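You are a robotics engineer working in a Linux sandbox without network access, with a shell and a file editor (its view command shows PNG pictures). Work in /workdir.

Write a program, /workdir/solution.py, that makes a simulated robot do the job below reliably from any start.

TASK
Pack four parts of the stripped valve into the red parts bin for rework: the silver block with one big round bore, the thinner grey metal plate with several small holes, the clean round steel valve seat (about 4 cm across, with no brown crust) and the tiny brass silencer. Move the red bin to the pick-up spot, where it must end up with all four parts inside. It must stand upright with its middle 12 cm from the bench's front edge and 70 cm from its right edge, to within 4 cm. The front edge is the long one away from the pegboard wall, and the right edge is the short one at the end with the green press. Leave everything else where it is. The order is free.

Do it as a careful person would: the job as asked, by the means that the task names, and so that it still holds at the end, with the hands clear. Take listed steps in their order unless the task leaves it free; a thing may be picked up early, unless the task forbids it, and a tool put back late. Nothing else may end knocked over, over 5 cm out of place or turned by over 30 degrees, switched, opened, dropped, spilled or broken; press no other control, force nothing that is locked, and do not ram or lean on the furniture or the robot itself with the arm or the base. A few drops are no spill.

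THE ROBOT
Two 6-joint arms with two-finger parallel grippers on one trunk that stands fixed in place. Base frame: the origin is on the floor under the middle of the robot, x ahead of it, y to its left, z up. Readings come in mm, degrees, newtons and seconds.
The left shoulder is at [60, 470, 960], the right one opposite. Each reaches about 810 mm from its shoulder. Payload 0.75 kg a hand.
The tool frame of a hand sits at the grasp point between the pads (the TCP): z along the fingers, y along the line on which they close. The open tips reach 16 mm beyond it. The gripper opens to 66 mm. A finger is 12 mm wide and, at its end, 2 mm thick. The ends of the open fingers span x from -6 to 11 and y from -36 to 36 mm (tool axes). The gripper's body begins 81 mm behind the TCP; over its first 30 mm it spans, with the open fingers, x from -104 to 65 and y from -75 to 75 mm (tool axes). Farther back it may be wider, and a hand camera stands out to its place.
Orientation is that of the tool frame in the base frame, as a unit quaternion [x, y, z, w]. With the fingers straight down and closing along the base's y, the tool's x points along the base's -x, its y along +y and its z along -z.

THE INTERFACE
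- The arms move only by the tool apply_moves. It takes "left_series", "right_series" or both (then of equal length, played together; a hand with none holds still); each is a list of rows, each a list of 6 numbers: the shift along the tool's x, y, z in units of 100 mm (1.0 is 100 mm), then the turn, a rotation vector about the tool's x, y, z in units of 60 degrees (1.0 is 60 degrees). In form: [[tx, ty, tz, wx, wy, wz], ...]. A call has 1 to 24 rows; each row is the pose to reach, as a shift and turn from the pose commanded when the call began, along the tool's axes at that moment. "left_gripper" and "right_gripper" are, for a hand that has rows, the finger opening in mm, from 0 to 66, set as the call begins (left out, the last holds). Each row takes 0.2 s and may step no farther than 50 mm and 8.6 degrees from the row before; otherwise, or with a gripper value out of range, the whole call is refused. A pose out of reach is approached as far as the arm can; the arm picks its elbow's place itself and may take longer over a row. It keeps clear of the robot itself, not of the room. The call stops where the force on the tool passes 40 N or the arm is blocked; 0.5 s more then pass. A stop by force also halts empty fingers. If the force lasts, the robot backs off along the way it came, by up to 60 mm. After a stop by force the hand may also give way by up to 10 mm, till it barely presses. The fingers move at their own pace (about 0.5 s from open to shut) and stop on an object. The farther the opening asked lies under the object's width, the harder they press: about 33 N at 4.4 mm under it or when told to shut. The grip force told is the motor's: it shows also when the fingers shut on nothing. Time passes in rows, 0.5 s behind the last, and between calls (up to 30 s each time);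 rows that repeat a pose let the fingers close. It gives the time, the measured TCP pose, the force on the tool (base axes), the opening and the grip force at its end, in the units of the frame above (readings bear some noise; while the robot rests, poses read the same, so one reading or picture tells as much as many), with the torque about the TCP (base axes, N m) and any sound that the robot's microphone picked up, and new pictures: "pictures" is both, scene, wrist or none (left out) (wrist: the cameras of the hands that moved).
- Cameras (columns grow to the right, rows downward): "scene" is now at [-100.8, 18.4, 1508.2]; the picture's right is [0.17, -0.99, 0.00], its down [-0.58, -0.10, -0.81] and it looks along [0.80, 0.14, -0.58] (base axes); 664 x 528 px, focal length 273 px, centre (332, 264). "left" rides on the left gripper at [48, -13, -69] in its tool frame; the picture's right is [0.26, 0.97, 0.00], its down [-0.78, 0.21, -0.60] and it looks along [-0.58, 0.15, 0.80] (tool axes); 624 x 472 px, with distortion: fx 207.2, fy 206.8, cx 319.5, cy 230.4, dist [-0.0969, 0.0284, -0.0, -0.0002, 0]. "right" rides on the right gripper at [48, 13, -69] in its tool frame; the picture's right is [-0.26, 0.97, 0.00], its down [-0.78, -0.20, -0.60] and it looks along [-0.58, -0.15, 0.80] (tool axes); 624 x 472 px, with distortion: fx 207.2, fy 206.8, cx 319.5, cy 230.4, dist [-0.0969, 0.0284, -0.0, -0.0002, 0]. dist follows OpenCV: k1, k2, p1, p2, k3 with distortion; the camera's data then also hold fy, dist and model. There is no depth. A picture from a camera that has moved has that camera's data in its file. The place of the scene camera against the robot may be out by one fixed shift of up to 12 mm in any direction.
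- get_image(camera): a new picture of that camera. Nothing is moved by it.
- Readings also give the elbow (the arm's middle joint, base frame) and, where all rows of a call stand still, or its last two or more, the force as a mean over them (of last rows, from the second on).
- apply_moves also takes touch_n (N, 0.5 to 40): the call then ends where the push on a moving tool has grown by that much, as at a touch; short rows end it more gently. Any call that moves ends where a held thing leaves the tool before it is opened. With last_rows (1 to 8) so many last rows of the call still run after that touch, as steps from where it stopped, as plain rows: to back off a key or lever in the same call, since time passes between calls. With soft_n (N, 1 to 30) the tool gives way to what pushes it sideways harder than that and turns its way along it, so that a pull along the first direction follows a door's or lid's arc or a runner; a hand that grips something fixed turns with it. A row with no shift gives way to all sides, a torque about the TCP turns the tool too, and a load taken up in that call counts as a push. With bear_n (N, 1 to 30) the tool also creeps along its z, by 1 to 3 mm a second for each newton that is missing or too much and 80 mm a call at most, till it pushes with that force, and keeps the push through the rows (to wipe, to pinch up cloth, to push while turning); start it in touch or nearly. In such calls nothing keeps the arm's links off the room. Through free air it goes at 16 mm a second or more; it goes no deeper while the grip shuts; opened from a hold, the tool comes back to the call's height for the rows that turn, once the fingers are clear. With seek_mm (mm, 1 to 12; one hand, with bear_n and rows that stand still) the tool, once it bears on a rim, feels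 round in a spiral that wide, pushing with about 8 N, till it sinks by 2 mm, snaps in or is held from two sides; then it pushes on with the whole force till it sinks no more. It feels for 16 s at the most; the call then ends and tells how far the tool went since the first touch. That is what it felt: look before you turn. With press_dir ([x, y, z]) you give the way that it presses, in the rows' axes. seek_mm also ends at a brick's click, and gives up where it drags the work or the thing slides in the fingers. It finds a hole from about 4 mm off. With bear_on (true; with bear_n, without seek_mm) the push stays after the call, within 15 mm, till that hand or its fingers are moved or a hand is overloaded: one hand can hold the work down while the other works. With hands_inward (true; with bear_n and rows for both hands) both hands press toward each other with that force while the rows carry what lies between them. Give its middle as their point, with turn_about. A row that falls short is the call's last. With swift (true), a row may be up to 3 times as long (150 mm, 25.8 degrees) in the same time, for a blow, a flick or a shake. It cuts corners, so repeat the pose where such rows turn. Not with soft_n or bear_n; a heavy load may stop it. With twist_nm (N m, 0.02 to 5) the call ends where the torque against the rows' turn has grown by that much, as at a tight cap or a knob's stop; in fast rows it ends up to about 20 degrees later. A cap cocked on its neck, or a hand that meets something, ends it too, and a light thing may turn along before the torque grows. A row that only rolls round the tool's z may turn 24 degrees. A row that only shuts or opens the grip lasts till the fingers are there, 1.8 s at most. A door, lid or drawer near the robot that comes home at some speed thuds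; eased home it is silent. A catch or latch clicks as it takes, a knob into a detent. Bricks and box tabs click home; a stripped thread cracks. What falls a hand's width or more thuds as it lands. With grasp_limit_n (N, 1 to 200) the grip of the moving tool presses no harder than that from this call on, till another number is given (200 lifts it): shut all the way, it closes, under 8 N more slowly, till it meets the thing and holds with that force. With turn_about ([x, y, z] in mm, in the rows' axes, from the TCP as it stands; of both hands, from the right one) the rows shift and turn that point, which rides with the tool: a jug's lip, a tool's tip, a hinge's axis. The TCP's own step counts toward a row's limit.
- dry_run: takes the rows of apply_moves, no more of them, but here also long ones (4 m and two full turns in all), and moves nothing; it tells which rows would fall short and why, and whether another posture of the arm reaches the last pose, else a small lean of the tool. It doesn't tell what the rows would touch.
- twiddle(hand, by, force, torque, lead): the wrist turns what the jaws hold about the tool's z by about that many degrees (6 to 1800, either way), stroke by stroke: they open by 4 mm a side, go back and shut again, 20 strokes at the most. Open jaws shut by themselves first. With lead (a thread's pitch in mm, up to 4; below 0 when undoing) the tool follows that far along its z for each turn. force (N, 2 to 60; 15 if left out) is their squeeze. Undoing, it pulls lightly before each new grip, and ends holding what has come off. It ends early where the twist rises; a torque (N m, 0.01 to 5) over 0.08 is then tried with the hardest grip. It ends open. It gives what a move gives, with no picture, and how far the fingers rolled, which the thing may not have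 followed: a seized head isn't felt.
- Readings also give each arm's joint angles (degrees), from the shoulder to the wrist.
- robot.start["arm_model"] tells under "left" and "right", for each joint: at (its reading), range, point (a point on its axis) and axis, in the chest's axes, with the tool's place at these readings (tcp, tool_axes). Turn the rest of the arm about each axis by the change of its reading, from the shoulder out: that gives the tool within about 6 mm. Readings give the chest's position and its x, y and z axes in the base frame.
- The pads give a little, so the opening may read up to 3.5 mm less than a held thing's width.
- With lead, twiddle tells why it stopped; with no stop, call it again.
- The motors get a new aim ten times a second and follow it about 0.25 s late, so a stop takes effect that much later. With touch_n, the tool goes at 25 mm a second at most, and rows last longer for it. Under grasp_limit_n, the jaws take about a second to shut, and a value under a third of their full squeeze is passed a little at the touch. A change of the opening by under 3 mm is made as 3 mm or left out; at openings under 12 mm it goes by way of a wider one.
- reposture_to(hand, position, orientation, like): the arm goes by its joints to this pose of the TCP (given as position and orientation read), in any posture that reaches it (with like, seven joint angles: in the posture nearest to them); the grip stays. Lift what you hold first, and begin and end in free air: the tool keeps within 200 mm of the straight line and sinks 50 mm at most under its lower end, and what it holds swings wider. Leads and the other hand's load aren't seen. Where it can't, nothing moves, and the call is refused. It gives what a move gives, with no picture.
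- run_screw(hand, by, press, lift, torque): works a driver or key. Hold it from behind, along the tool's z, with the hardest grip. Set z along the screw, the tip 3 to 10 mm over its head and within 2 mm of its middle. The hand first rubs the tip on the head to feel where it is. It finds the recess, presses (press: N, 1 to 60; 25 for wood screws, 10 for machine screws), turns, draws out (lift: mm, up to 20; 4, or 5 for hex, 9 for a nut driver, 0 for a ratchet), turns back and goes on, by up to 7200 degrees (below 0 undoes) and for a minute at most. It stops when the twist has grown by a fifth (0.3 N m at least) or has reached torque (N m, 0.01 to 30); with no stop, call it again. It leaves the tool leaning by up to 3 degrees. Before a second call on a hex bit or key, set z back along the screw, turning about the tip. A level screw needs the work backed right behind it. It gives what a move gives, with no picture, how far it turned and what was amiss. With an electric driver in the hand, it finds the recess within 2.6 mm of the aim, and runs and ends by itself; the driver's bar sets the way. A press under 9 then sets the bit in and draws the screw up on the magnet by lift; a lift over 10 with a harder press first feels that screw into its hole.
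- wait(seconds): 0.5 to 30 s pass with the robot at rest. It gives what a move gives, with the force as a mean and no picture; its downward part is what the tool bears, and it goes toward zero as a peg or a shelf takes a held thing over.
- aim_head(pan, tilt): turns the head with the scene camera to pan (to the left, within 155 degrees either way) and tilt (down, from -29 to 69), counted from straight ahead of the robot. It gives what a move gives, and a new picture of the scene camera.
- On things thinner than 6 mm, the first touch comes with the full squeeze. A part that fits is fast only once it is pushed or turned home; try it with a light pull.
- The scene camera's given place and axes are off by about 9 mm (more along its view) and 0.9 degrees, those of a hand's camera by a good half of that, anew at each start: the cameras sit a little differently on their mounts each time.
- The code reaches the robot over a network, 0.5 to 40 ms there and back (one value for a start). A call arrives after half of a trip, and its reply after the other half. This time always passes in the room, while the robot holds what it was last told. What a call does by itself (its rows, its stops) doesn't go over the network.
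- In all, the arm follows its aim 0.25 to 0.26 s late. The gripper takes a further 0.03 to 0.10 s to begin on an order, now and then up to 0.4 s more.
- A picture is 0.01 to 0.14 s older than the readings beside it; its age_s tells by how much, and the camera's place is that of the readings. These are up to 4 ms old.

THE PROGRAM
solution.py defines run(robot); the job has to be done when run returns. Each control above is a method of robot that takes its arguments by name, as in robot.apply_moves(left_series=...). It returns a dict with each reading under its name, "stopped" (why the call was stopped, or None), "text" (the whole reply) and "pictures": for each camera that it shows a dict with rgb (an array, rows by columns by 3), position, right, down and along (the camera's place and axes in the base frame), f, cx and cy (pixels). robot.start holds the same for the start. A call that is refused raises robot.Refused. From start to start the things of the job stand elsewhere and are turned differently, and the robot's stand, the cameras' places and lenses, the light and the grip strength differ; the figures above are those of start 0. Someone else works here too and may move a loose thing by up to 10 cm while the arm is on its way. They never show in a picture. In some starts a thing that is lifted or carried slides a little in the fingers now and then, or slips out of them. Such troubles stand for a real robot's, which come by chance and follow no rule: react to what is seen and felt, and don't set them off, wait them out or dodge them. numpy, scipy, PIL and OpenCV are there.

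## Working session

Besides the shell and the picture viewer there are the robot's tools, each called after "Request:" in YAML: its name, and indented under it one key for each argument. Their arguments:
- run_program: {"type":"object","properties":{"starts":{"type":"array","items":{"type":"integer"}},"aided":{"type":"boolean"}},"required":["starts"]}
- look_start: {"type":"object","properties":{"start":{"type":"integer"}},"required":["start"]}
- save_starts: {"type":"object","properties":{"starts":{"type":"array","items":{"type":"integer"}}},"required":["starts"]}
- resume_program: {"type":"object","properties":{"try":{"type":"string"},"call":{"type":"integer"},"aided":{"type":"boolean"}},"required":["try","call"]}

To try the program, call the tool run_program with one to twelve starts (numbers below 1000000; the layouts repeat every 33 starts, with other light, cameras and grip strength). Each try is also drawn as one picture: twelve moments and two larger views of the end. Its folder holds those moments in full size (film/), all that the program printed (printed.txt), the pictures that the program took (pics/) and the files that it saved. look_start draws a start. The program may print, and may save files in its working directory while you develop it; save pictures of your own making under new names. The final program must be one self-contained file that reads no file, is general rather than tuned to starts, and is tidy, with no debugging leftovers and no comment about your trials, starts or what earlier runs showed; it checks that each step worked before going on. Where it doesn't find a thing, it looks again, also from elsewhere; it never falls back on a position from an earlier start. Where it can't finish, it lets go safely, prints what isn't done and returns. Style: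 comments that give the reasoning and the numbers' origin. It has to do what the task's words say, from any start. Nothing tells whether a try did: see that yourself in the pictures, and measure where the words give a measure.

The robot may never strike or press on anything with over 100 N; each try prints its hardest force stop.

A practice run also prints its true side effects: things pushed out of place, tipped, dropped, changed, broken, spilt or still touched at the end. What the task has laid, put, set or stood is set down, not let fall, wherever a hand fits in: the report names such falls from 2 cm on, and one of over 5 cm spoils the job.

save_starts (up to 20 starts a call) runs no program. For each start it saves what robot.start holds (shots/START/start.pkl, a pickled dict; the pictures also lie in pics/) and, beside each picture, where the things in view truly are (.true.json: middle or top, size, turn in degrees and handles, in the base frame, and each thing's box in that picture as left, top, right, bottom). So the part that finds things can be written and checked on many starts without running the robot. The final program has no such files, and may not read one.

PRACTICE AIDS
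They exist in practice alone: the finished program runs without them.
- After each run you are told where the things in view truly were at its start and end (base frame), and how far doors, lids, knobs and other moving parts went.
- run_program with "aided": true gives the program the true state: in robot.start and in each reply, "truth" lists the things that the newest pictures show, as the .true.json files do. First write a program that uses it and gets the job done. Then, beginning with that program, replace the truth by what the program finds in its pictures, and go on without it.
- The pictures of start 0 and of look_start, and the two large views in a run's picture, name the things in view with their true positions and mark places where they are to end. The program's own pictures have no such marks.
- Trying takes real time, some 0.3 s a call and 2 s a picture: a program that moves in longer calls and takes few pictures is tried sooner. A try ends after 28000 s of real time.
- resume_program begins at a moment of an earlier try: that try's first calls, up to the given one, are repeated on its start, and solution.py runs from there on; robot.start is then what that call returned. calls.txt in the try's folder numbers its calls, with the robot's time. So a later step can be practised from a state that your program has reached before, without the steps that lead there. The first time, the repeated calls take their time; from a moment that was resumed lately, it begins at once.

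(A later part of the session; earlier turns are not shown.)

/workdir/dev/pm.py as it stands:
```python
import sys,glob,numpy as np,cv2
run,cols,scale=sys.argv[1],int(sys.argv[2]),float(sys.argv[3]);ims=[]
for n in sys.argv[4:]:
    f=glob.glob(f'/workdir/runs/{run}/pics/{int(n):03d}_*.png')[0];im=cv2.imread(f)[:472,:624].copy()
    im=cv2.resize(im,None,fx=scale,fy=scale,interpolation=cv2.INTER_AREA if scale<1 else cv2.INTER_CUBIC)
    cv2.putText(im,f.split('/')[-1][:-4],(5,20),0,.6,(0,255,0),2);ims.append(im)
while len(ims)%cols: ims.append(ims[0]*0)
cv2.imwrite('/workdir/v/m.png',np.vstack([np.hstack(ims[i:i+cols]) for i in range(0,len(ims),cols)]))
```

```bash
cd /workdir && sed -n '/^class Job/,$p' solution.py
```

```text
class Job:
    def __init__(self, robot):
        self.link = Link(robot)
        self.left, self.right = Arm(self.link, "left"), Arm(self.link, "right")
        self.arm = None         # the arm that is out over the bench; the other is parked
        self.bench = None
        self.bin = None         # its pose, or None while that is unknown
        self.lying = {}         # name: Sighting on the bench
        self.packed = {}        # name: Sighting in the bin's own frame
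        self.fallen = {}        # name: where it left the fingers, of the parts that may lie toppled
        self.relayed = set()    # names of the parts that have been stood in the middle for the right hand
        self.held = None
        self.setbacks = {part.name: 0 for part in PARTS}        # tries since the part was last in a hand
        self.failed_grips = {part.name: [] for part in PARTS}   # and their tool axes
        self.searches = self.vain_searches = self.bin_moves = self.troubles = 0
        self.delivered = False

    def missing(self):
        return [part for part in PARTS if part.name not in self.packed and part.name not in self.lying]

    def boxes(self, but=None):
        """(pose, size) of the bin and of the parts on the bench."""
        boxes = [(seen.pose, seen.part.size) for name, seen in self.lying.items() if name != but]
        return boxes if self.bin is None else boxes + [(self.bin, BIN_SIZE)]

    def use(self, arm):
        if self.arm not in (arm, None):
            self.arm.park()
        self.arm = arm
        return arm

    # -------- looking

    def head_view(self, pan, tilt):
        return View(self.link.call("aim_head", pan=pan, tilt=tilt)["pictures"]["scene"])

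    def measure_bench(self):
        """Head views of the front edge from end to end, and of the right edge past the right arm."""
        veer = 3 * (self.troubles % 4)      # after a failure it looks from a little elsewhere
        self.left.park()
        self.use(self.right).travel(np.array([300, -80 - 10 * veer, 1090.0]), attitude(50), to_within=30)
        corner = [self.head_view(pan - veer, tilt) for pan, tilt in ((-45, 45), (-25, 30), (-55, 62))]
        self.use(None)
        front = [self.head_view(pan + veer, tilt) for pan, tilt in ((30, 40), (0, 65), (-20, 45))]
        self.bench = Bench(front, corner)

    def bin_from_head(self):
        """The bin's pose in the same measure as the bench's edges."""
        self.use(None)
        for pan, tilt in ((-15, 48), (10, 45), (-35, 45), (35, 45)):
            fit = find_bin(self.head_view(pan, tilt).moved(*self.bench.mount), self.bench.goal + 100 * Y, 350)
            if fit:
                return fit.pose
        raise Trouble("the bin is not to be seen standing on the bench")

    def view_of(self, arm, target, distance=200):
        """A view of a place from above, with the fingers out of the way."""
        self.use(arm).travel(*arm.viewpoint(np.r_[target[:2], BENCH_Z], distance))
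        if arm.opening < 60:
            arm.grip(66)
        return arm.look()

    def lies_loose(self, view, seen):
        """Whether a sighting can be of a part that lies on the bench.

        A view may be 25 mm off, so near the bin's walls the red round the part tells on which side it is.
        A bare outline also fits the small fittings that lie 350 mm from the front edge,
        so it counts only in front of them, and only as far as a part may roll from where it fell.
        """
        (part, pose, _), from_front = seen, self.bench.measure(seen.pose[:3])[0]
        red = view.sample(view.red, pose[:3] + circle(0, 0, 5, 0.6 * part.size[1] + 6, 24, False)[0][None])
        inside = (red > 0.5).sum() > (red < 0.5).sum() or box_gap(pose[:3], self.bin, BIN_SIZE) < -25
        return (part.name not in self.packed and from_front > 0 and not inside
                and (part in PARTS or from_front < 320 and apart(pose, self.fallen[part.name]) < 250))

    def note_parts(self, view, middle):
        """Note the parts that lie on the bench round a place; gives their names."""
        fallen = [part for part in PARTS if part.name in self.fallen and part.name not in self.packed]
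        sightings = metal_parts(view, middle, 170, fallen) + [brass_speck(view, middle, 170)]
        sightings = [seen for seen in sightings if seen and self.lies_loose(view, seen)]
        names = set()
        for seen in sorted(sightings, key=lambda seen: -seen.certainty):
            name, known = seen.part.name, self.lying.get(seen.part.name)
            # Farther from its known place than it can have been moved, only a plainer sighting counts.
            credible = not known or apart(known.pose, seen.pose) < 130 or seen.certainty > known.certainty
            if credible and name not in names:
                self.lying[name] = seen
                names.add(name)
        return names

    def search(self):
        """Sweep the bench with the hands' cameras, from the bin outward, each time along other lines."""
        self.searches += 1
        rows = [(95, 240), (165, 300), (50, 200)][(self.searches - 1) % 3]
        spots = [self.bench.at(x, y + 50 * (self.searches % 3)) for x in rows for y in range(370, 1700, 160)]
        for arm in (self.left, self.right):
            for spot in sorted(spots, key=lambda spot: apart(spot, self.bin)):
                # The right arm comes out in any case, so the first sweep leaves the silencer to it.
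                wanted = [p for p in self.missing() if p is not SILENCER or arm is self.right or self.searches > 1]
                if wanted and self.nearer_arm(spot) is arm and abs(spot[1]) < 620:
                    self.note_parts(self.view_of(arm, spot), spot)
        self.vain_searches = self.vain_searches + 1 if self.missing() else 0
        if self.missing():
            self.inspect_bin(self.bin_arm())

    def nearer_arm(self, place):
        return self.left if place[1] > 0 else self.right

    def bin_arm(self):
        return self.right if any(wall_pinches(self.right, self.bin)) else self.left

    def inspect_bin(self, arm, just_set=None):
        """Look into the bin: where it stands, where its parts are, and whether a new one has come."""
        before = self.bin
        for _ in range(3):
            view = self.view_of(arm, self.bin)
            fit = find_bin(view, self.bin, 120, arm.place)
            if fit is None:
                self.bin = None
                raise Trouble("the bin is not where it was")
            shift, self.bin = apart(fit.pose, self.bin), fit.pose
            if shift < 35:
                break
        if just_set and apart(before, self.bin) < 30:   # let go between these walls, it is in even if they hide it
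            self.packed[just_set.part.name] = just_set
        view = view.tilted(fit.tilt, arm.place)
        self.note_parts(view, self.bin)
        self.packed = {name: seen_in_bin(view, self.bin, known) or known for name, known in self.packed.items()}
        for part in self.missing():     # one that slipped may have fallen in
            seen = stray_in_bin(view, self.bin, part, self.packed.values()) if part.name in self.fallen else None
            if seen:
                self.packed[part.name] = seen

    # -------- the bin

    def gaps_at(self, place):
        """(part, its middle's distance from the walls) were the bin at place."""
        pose = np.r_[place[:2], BENCH_Z, self.bin[3]]
        return [(seen.part, box_gap(seen.pose[:3] * [1, 1, 0], pose, BIN_SIZE)) for seen in self.lying.values()]

    def worth_of(self, place, spare=0):
        """How good a place is for the bin; its present place is given some mm to spare, lest it be moved to and fro.

        Good is near the goal, in easy reach of the right arm, and with room for the hand between
        the walls and each loose part (70 mm upright; 95 mm for the silencer's leaning grip).
        """
        cramp = max([0] + [(95 if part is SILENCER else 70) - gap - spare for part, gap in self.gaps_at(place)])
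        stretch = max(apart(place, self.right.shoulder) - 520 - spare, 0)
        return -cramp - 2 * stretch - 0.1 * apart(place, self.bench.goal)

    def bin_places(self):
        """Free places for the bin along the bench's front, the best first. It is not turned on the way."""
        at_edge = np.ptp(placed(corners(BIN_SIZE), self.bin)[:, 0]) / 2 + 8
        places = [self.bench.at(x, y) for x in (at_edge, 120) for y in range(660, 1200, 20)]
        free = [place for place in places if all(gap > part.size[1] / 2 + 15 for part, gap in self.gaps_at(place))]
        return sorted(free, key=self.worth_of, reverse=True)

    def bin_should_move(self):
        """While it is light it is moved for any real gain, later only where it is in the way."""
        light = all(seen.part is SILENCER for seen in self.packed.values())
        to_beat = self.worth_of(self.bin, spare=8) + (1 if light else 20)
        return any(apart(place, self.bin) > 15 and self.worth_of(place) > to_beat for place in self.bin_places()[:1])

    def move_bin(self, correction=None):
        """Pinch a side wall and carry the bin low over the bench, to its best place or by a correction."""
        self.bin_moves += 1
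        arm, before = self.bin_arm(), self.bin
        self.inspect_bin(arm)
        if not (self.bin_should_move() if correction is None else apart(self.bin, before) < 30):
            return      # it stands otherwise than was thought, and the reason for this move no longer holds
        shifts = [place - self.bin[:3] for place in self.bin_places()] if correction is None else [correction]
        shifts = [shift * [1, 1, 0] for shift in shifts]
        pinches = sorted(wall_pinches(arm, self.bin), key=lambda pinch: pinch[0])
        plans = ((place, axes, shift) for shift in shifts for _, place, axes in pinches
                 if arm.reaches(place + shift + 25 * Z, axes))
        place, axes, shift = next(plans, (None,) * 3)
        if place is None:
            raise Trouble("the bin is out of reach")

        # First away from the things at the back, then along the front; over any part in the way.
        legs = [shift * [1, 0, 0], shift]
        swept = np.vstack([np.linspace(0 * shift, legs[0], 8), np.linspace(*legs, 20)]) + self.bin[:3]
        lift = 22 + max([0] + [part.size[2] for stop in swept for part, gap in self.gaps_at(stop)
                               if gap < part.size[1] / 2 + 8])
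        heavy = len(self.packed) > 1    # with the steel parts in, it is too much for one wall and slides instead

        arm.grip(36)
        arm.travel(place - 50 * axes[:, 2], axes, to_within=3)
        check = fit_bin(arm.look(), self.bin, arm.place, trust=0.15)
        if check.misfit > BAD_FIT or apart(check.pose, self.bin) > 12:
            raise Trouble("the bin is no longer under the hand")
        if arm.creep(place + (check.pose - self.bin)[:3] * [1, 1, 0], axes) > 8:
            raise Trouble("the fingers met something over the bin's wall")
        place = arm.place
        try:
            if arm.grip(0) > 12:
                raise Trouble("the fingers shut on more than the bin's wall")
            gripped = arm.look().red
            for leg in [0 * shift] + legs:
                arm.move(place + leg + (3 if heavy else lift) * Z, axes, to_within=5, stride=15)
                if np.nanmean(np.abs(arm.look().red - gripped)) > 0.08:
                    raise Trouble("the bin does not keep with the hand")
        finally:
            self.bin = self.bin + np.r_[(arm.place - place)[:2], 0, 0]
            if arm.opening > 1:     # the wall reads 2 mm and empty fingers 0
                arm.creep(np.r_[arm.place[:2], place[2] - 3], axes, 12)
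            self.let_go(26, 50)
        self.inspect_bin(arm)

    def let_go(self, opening, rise):
        """Open the fingers and draw them out."""
        self.held = None
        self.arm.grip(opening)
        self.arm.move(self.arm.place - rise * self.arm.axes[:, 2], stride=15)

    # -------- the parts

    def next_part(self):
        """The name of the part to fetch, or None. One that keeps failing waits, and is given up in the end.

        What the right hand reaches upright (555 mm) comes first, which clears the middle for the left one.
        """
        def rank(name):
            far = apart(self.lying[name].pose, self.right.shoulder) > 555
            return self.setbacks[name] // 3, far and name != SILENCER.name

        names = [part.name for part in PARTS if part.name in self.lying and self.setbacks[part.name] < 12]
        return min(names, key=rank, default=None)

    def arm_for(self, name):
        """The arm with the easiest grip on a part; at each fourth try the other one, if it reaches.

        What has been stood in the middle is for the right hand, even if that has to lean.
        """
        part, pose, _ = self.lying[name]
        costs = {arm: min([1000] + [cost for cost, _ in grips(arm, part, pose)]) + 0.01 * apart(pose, arm.shoulder)
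                 for arm in (self.left, self.right)}
        costs[self.left] += 20 * (name in self.relayed)
        first, second = sorted(costs, key=costs.get)
        return second if self.setbacks[name] % 4 == 0 and costs[second] < 1000 else first

    def locate(self, arm, name):
        """A view from right above a part, which is noted afresh. A glint may hide it, but not from all sides."""
        for aside in (0 * X, -60 * X, 70 * Y, -70 * Y):
            before = self.lying[name].pose
            view = self.view_of(arm, before[:3] + aside, 180)
            if name in self.note_parts(view, before):
                pose = self.lying[name].pose
                if apart(pose, before) > 35:
                    view = self.view_of(arm, pose, 180)
                    self.note_parts(view, pose)
                return view
        del self.lying[name]
        raise Trouble(f"the {name} is not where it was")

    def fetch(self, name):
        """Take a part to the bin or, if the right hand can't take it upright, to the bench's middle."""
        self.setbacks[name] += 1
        arm = self.arm_for(name)
        view = self.locate(arm, name)
        part, pose, _ = self.lying[name]
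        others, unnamed = self.boxes(but=name), clutter_gap(view, pose, self.boxes(), self.bench)

        def gap_of(points):
            return np.min([unnamed(points)] + [box_gap(points, *box) for box in others], axis=0)

        grip = plan_grip(arm, part, pose, gap_of, self.failed_grips[name])
        self.failed_grips[name].append(grip.axes)
        self.take(part, pose, grip)
        self.setbacks[name], self.failed_grips[name] = 0, []
        upright = np.linalg.norm(yaw_and_lean(grip.axes)[1]) < 1
        if arm is self.right and (upright or part is SILENCER):
            self.pack()
        else:
            self.hand_over()

    def sight(self, part, pose, reach=12):
        """The part's pose in a close view."""
        view = self.arm.look()
        seen = brass_speck(view, pose, 2 * reach, pose[2]) if part is SILENCER else fit_part(view, part, pose, reach)
        if part is SEAT and part.name in self.fallen and seen.certainty < PLAIN:     # from afar it seemed to stand
            seen = fit_lying_seat(view, np.r_[pose[:2], BENCH_Z], reach)
        if seen is None or (part is not SILENCER and seen.certainty < (CLOSE if part in PARTS else CLOSE_TOPPLED)):
            raise Trouble(f"the {part.name} is no longer under the hand")
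        return seen.pose

    def take(self, part, pose, grip):
        """Home in on a part and pick it up.

        The hand's reading is off by up to 6 degrees, which matters less the nearer the part is.
        So it looks from ever nearer, and last with the part between the fingertips.
        """
        arm, axes = self.arm, grip.axes
        arm.grip(grip.opening)
        high, low = (part.size[2] - part.tips + clearance for clearance in (60, 22))
        arm.travel(pose[:3] - axes @ (grip.anchor + high * Z), axes, to_within=5)
        for reach in (20, 12, 12, 12):
            seen = self.sight(part, pose, reach)
            if not part.round:
                axes = turn(Z * wrap(seen[3] - yaw_and_lean(axes)[0] - 90, 180)) @ axes
            shift, pose = apart(seen, pose), seen
            arm.move(pose[:3] - axes @ (grip.anchor + low * Z), axes, to_within=2.5)
            if reach < 20 and shift < 8:
                break

        for patience in (1, 1, 1.3, 1.6):
            # The silencer is too small to show its distance, so there the fingertips feel for the bench.
            short = arm.creep(pose[:3] - axes @ grip.anchor, axes, 20 if part is SILENCER else 0)
            if short > (12 if part is SILENCER else 8):
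                raise Trouble(f"the fingers met something beside the {part.name}")
            if part is SILENCER:
                pose = np.r_[pose[:2], (arm.place + arm.axes @ grip.anchor)[2], 0]
            pose = self.sight(part, pose)
            anchor = (pose[:3] - arm.place) @ arm.axes
            if (np.abs(anchor - grip.anchor) / patience < ((2.5, 3, 9) if part is SILENCER else (4, 6, 4))).all():
                break
            arm.move(pose[:3] - axes @ grip.anchor + 7 * Z, axes, to_within=1.5)
        else:
            raise Trouble(f"the fingers could not be set round the {part.name}")

        width = arm.grip(0)
        if abs(width - part.size[0]) > 6:
            self.fallen[part.name] = arm.place
            self.let_go(grip.opening, 30)
            raise Trouble(f"the fingers did not shut on the {part.name} as they should")
        anchor[1] = grip.anchor[1]      # shutting centres it
        self.held = Held(part, anchor)
        del self.lying[part.name]
        self.carry(arm.place + 20 * Z, stride=12)

    def holding(self):
        return self.arm.opening > 4     # shut on nothing the fingers read 0, and on the silencer 8

    def carry(self, place, axes=None, **options):
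        (part, anchor), width = self.held, self.arm.opening
        self.arm.move(place, axes, **{"stride": 25, **options})
        if not self.holding():
            raise Trouble(f"the {part.name} slipped out")
        if self.arm.opening < width - 8:    # the seat can slide off its disc and hang by its nipple, 20 mm lower
            self.held = Held(part, anchor + 20 * Z)
            raise Trouble(f"the {part.name} has slid in the fingers")

    def carry_over(self, place, axes):
        """Carry the part to above place, rising only where something stands within 70 mm of its way."""
        arm = self.arm
        way = np.linspace(arm.place, place, 30) * [1, 1, 0]
        # The whole valves at the back are nearly as high as the bin.
        tops = [np.where((self.bench.measure(way)[:, 0] > 220) | (self.bin is None), RIM, 5)]
        tops += [np.where(box_gap(way, pose, size) < 70, size[2], 0) for pose, size in self.boxes()]
        way[:, 2] = BENCH_Z + np.maximum.accumulate(np.max(tops, axis=0)) + 14 - (arm.axes @ self.held.anchor)[2]
        for before, point in zip(np.vstack([arm.place, way]), way):
            if point[2] > max(before[2], arm.place[2] + 4):
                if apart(before, arm.place) > 15:
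                    self.carry(np.r_[before[:2], arm.place[2]])
                self.carry(np.r_[arm.place[:2], point[2]], to_within=5)
        self.carry(np.r_[place[:2], max(arm.place[2], place[2])], axes)

    def hand_over(self):
        """Stand the held part on a free spot that the right hand reaches upright."""
        arm, (part, anchor) = self.arm, self.held
        # The pick-up spot is kept free; where the bin has gone astray, so are the 10 cm round it.
        boxes = self.boxes() + [(np.r_[self.bench.goal, 0], (350, 350, RIM) if self.bin is None else (150, 150, RIM))]

        def worth(option):
            """Room for the hand (it widens with height), neither arm stretched, and well back from the edge."""
            spot, axes = option
            cramp = max(max(45 + size[2] / 3 - box_gap(spot, pose, size), 0) for pose, size in boxes)
            stretch = (max(apart(spot, self.right.shoulder) - 515, 0)
                       + max(np.linalg.norm(arm.wrist(spot - axes @ anchor, axes)) - 545, 0))
            twist = abs(wrap(yaw_and_lean(axes)[0] - arm.outward(spot)))
            from_front, from_right = self.bench.measure(spot)
            detour = 15 * (from_right < 700)    # beyond the bin only if need be
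            return 0.5 * min(from_front, 110) - 4 * cramp - stretch - 0.05 * twist - detour

        # This strip of the bench holds only the job's own things; a rag lies to its right.
        spots = [self.bench.at(x, y) for x in range(65, 200, 10) for y in range(540, 1300, 10)]
        spot, axes = max(((spot, turn(Z * (arm.outward(spot) + twist - yaw_and_lean(arm.axes)[0])) @ arm.axes)
                          for spot in spots for twist in (-150, 0, 150)), key=worth)
        place = spot - axes @ anchor
        self.carry_over(place, axes)
        self.carry(place + 15 * Z, axes, to_within=6)
        if arm.creep(place, axes, 20) > 20:
            raise Trouble(f"something lies under the {part.name}")
        self.lying[part.name] = Sighting(part, np.r_[spot, yaw_and_lean(axes)[0] + 90])
        self.relayed.add(part.name)
        if part.name in self.fallen:
            self.fallen[part.name] = spot
        self.let_go(part.size[0] + 16, 45)

    def look_past_load(self):
        """A view with the held part blanked out, after noting how it has slid in the fingers."""
        arm, (part, anchor) = self.arm, self.held
        view, pose = arm.look(), np.r_[arm.place + arm.axes @ anchor, yaw_and_lean(arm.axes)[0] + 90]
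        if part is not SILENCER:
            seen = fit_part(view, part, pose, 8)
            if seen.certainty > CLOSE:
                pose = seen.pose
                x, _, z = (pose[:3] - arm.place) @ arm.axes     # across the pads it cannot slide
                self.held = Held(part, np.array([x, anchor[1], z]))
        view.hide(placed(corners(np.add(part.size, 4)), pose))
        return view

    def pack(self):
        """Set the held part on the bin's floor."""
        arm, part = self.arm, self.held.part
        spot, axes_in_bin = plan_packing(arm, *self.held, self.bin, self.packed.values())

        def aim(height):
            axes = turn(Z * self.bin[3]) @ axes_in_bin
            return placed(spot[:3] + height * Z, self.bin) - axes @ self.held.anchor, axes

        # With the part level with the rim, the hand's unknown tilt hardly shifts one against the other.
        self.carry_over(*aim(RIM + 12))
        self.carry(*aim(RIM + 12), to_within=4)
        fit = fit_bin(self.look_past_load(), self.bin, arm.place, trust=0.15)
        if fit.misfit > BAD_FIT or apart(fit.pose, self.bin) > 20:
            self.carry(np.r_[arm.place[:2], CLEAR_Z + 50])
            fit = find_bin(self.look_past_load(), self.bin, 120, arm.place)
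            self.bin = fit and fit.pose
            raise Trouble("the bin is no longer under the hand")
        self.bin = fit.pose
        self.carry(*aim(RIM + 6), to_within=2)

        # Where it lands on a neighbour, it tries a little to each side; in the end it may rest there.
        for side_step, allowed in (((0, 4), 7), ((0, -8), 7), ((5, 4), 7), ((-10, 0), 7), ((0, 0), 32)):
            short = arm.creep(*aim(0), 20)
            if short < allowed and self.holding():
                break
            spot[:2] += side_step
            self.carry(arm.place + 12 * Z, stride=10)
            self.carry(*aim(max(short, 0) + 12), to_within=2, stride=10)
        else:
            raise Trouble(f"the {part.name} does not go into the bin")
        self.fallen[part.name] = arm.place
        self.let_go(max(arm.opening + 7, 17), 95)
        self.inspect_bin(arm, Sighting(part, spot))

    # -------- the whole

    def next_step(self):
        """Do the next thing that is to be done."""
        if self.held:
            self.hand_over()
        elif self.bench is None:
            self.measure_bench()
        elif self.bin is None:
            self.bin = self.bin_from_head()
            if self.searches:       # before the first sweep it is enough to know roughly where it is
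                self.inspect_bin(self.bin_arm())
        elif self.missing() and self.vain_searches < 4:
            self.search()
        elif not self.next_part():
            self.deliver()
        elif self.bin_moves < 8 and self.bin_should_move():
            self.move_bin()
        else:
            self.fetch(self.next_part())

    def deliver(self):
        """With the hands clear, measure the bin against the bench's edges, and set it right if need be."""
        self.bin = self.bin_from_head()
        self.delivered = apart(self.bin, self.bench.goal) < 22      # 40 mm are allowed; the head errs by 10
        if not self.delivered:
            self.move_bin(self.bench.goal - self.bin[:3])

    def recover(self):
        """Bring the hand up into the free; note where a part that has slipped must be."""
        arm = self.arm
        if self.held:
            arm.grip(0)     # a stop may have halted the fingers
        if arm is None or self.held and self.holding():
            return      # a part that is still held is set down by the next step
        lost, self.held = self.held, None
        below = np.r_[arm.place[:2], BENCH_Z, 0]
        if not lost and arm.reading("gripper_force") > 5:   # stopped while shutting, with the thing still standing
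            arm.grip(arm.opening + 14)
        if lost:
            self.fallen[lost.part.name] = below
            self.vain_searches = 0
        arm.rise()
        if lost and self.bin is not None and apart(below, self.bin) < 200:
            self.inspect_bin(arm)
        if lost and lost.part.name not in [*self.packed, *self.lying]:
            self.lying[lost.part.name] = Sighting(lost.part, below)

    def put_down(self):
        """The last resort for a part that is still held: set it on what is under it."""
        arm = self.arm
        if self.held:
            arm.creep(np.r_[arm.place[:2], BENCH_Z], arm.axes)
            self.let_go(arm.opening + 10, 60)

    def attempt(self, step):
        """Run a step and tell whether it worked."""
        try:
            step()
            return True
        except (Trouble, ValueError) as trouble:    # ValueError: a picture in which a fit finds nothing to go by
            print("Trouble:", trouble)
            self.troubles += 1
            return False

    def report(self):
        undone = [f"the {part.name} is not in the bin" for part in PARTS if part.name not in self.packed]
        if not self.delivered:
            undone.append("the bin is not known to be at the pick-up spot")
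        return f"Not done: {'; '.join(undone)}." if undone else "Done: the full bin is at the pick-up spot."


def run(robot):
    job = Job(robot)
    for _ in range(70):     # without trouble the job takes a dozen steps
        if not job.attempt(job.next_step):
            job.attempt(job.recover)
        if job.delivered:
            break
    job.attempt(job.put_down)
    job.attempt(lambda: job.use(None))
    print(job.report())
```

```bash
cd /workdir && python dev/pm.py 029_start235 4 0.62 197 206 217 241 280 289 312 319 && cp v/m.png v/m235.png && python dev/pm.py 029_start234 4 0.62 497 502 514 516 518 520 530 533 && python - <<'E'
import cv2,numpy as np
cv2.imwrite('/workdir/v/m2.png',np.vstack([cv2.imread('/workdir/v/m235.png'),cv2.imread('/workdir/v/m.png')]))
E
```

```text
(no output)
```

View /workdir/v/m2.png

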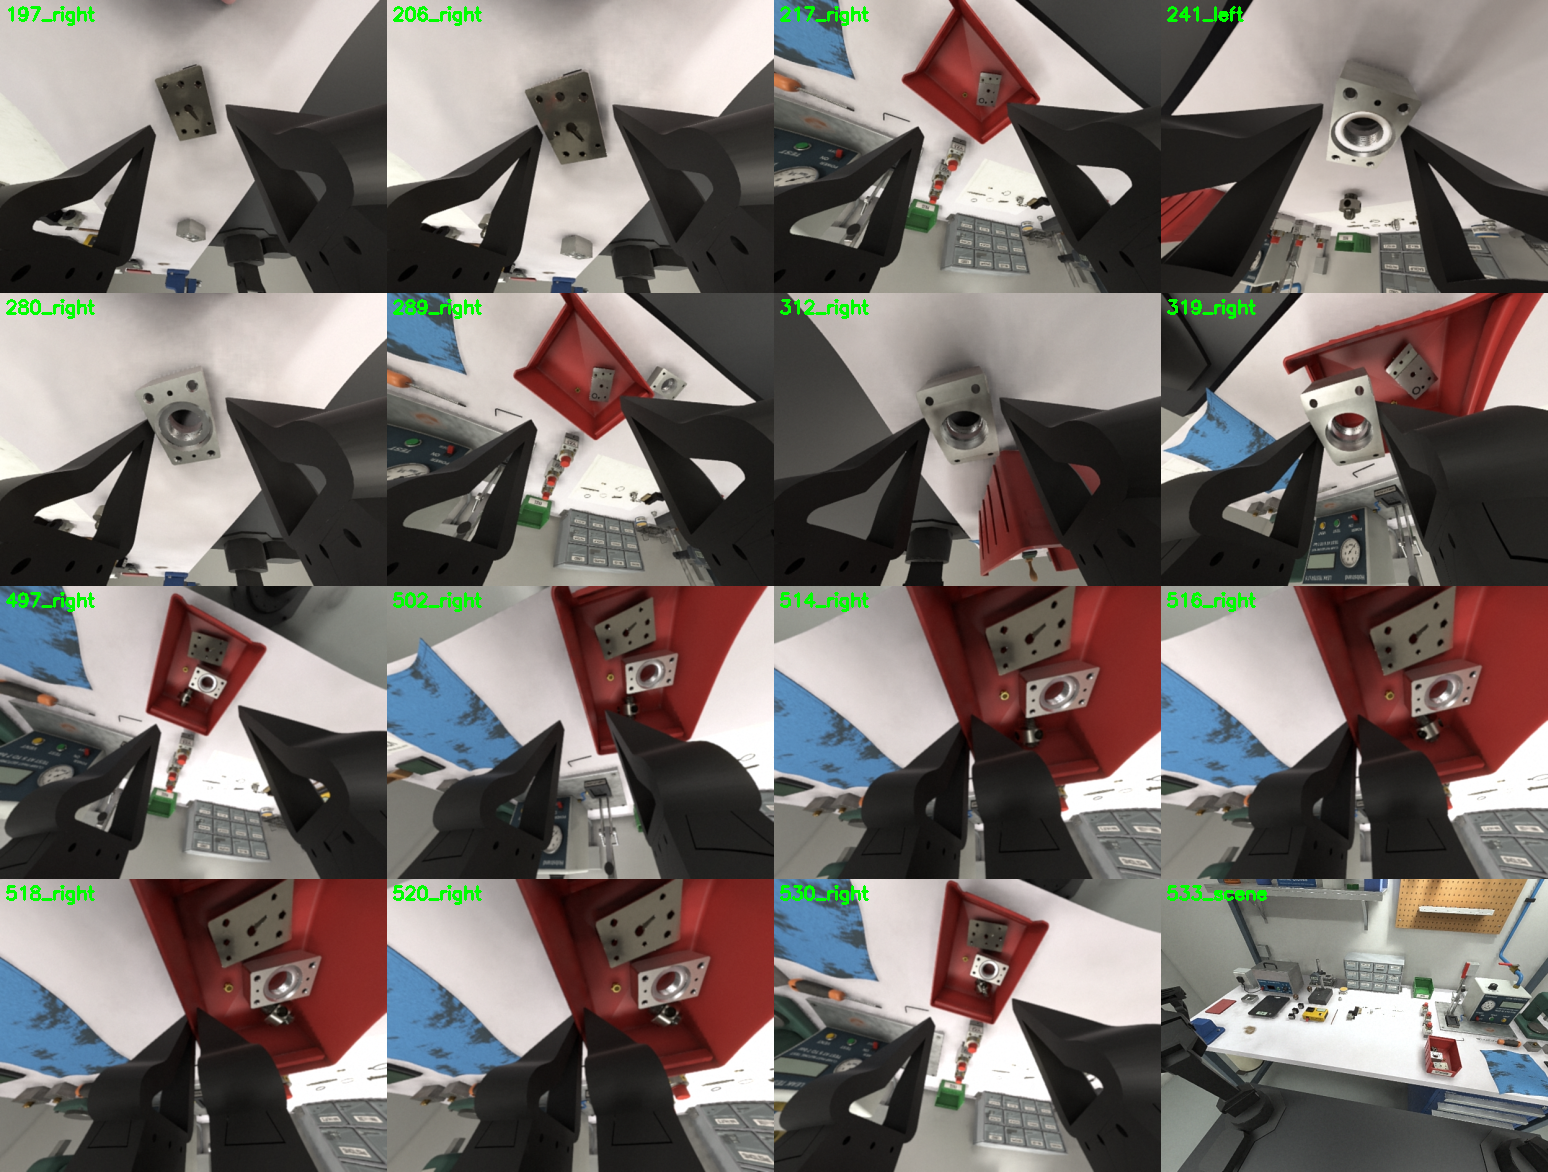

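```bash
cd /workdir; python dev/pm.py 029_start234 3 0.8 438 442 444 456 463 492; cmp solution.py dev/clean_v2.py && echo same
```

```text
same
```

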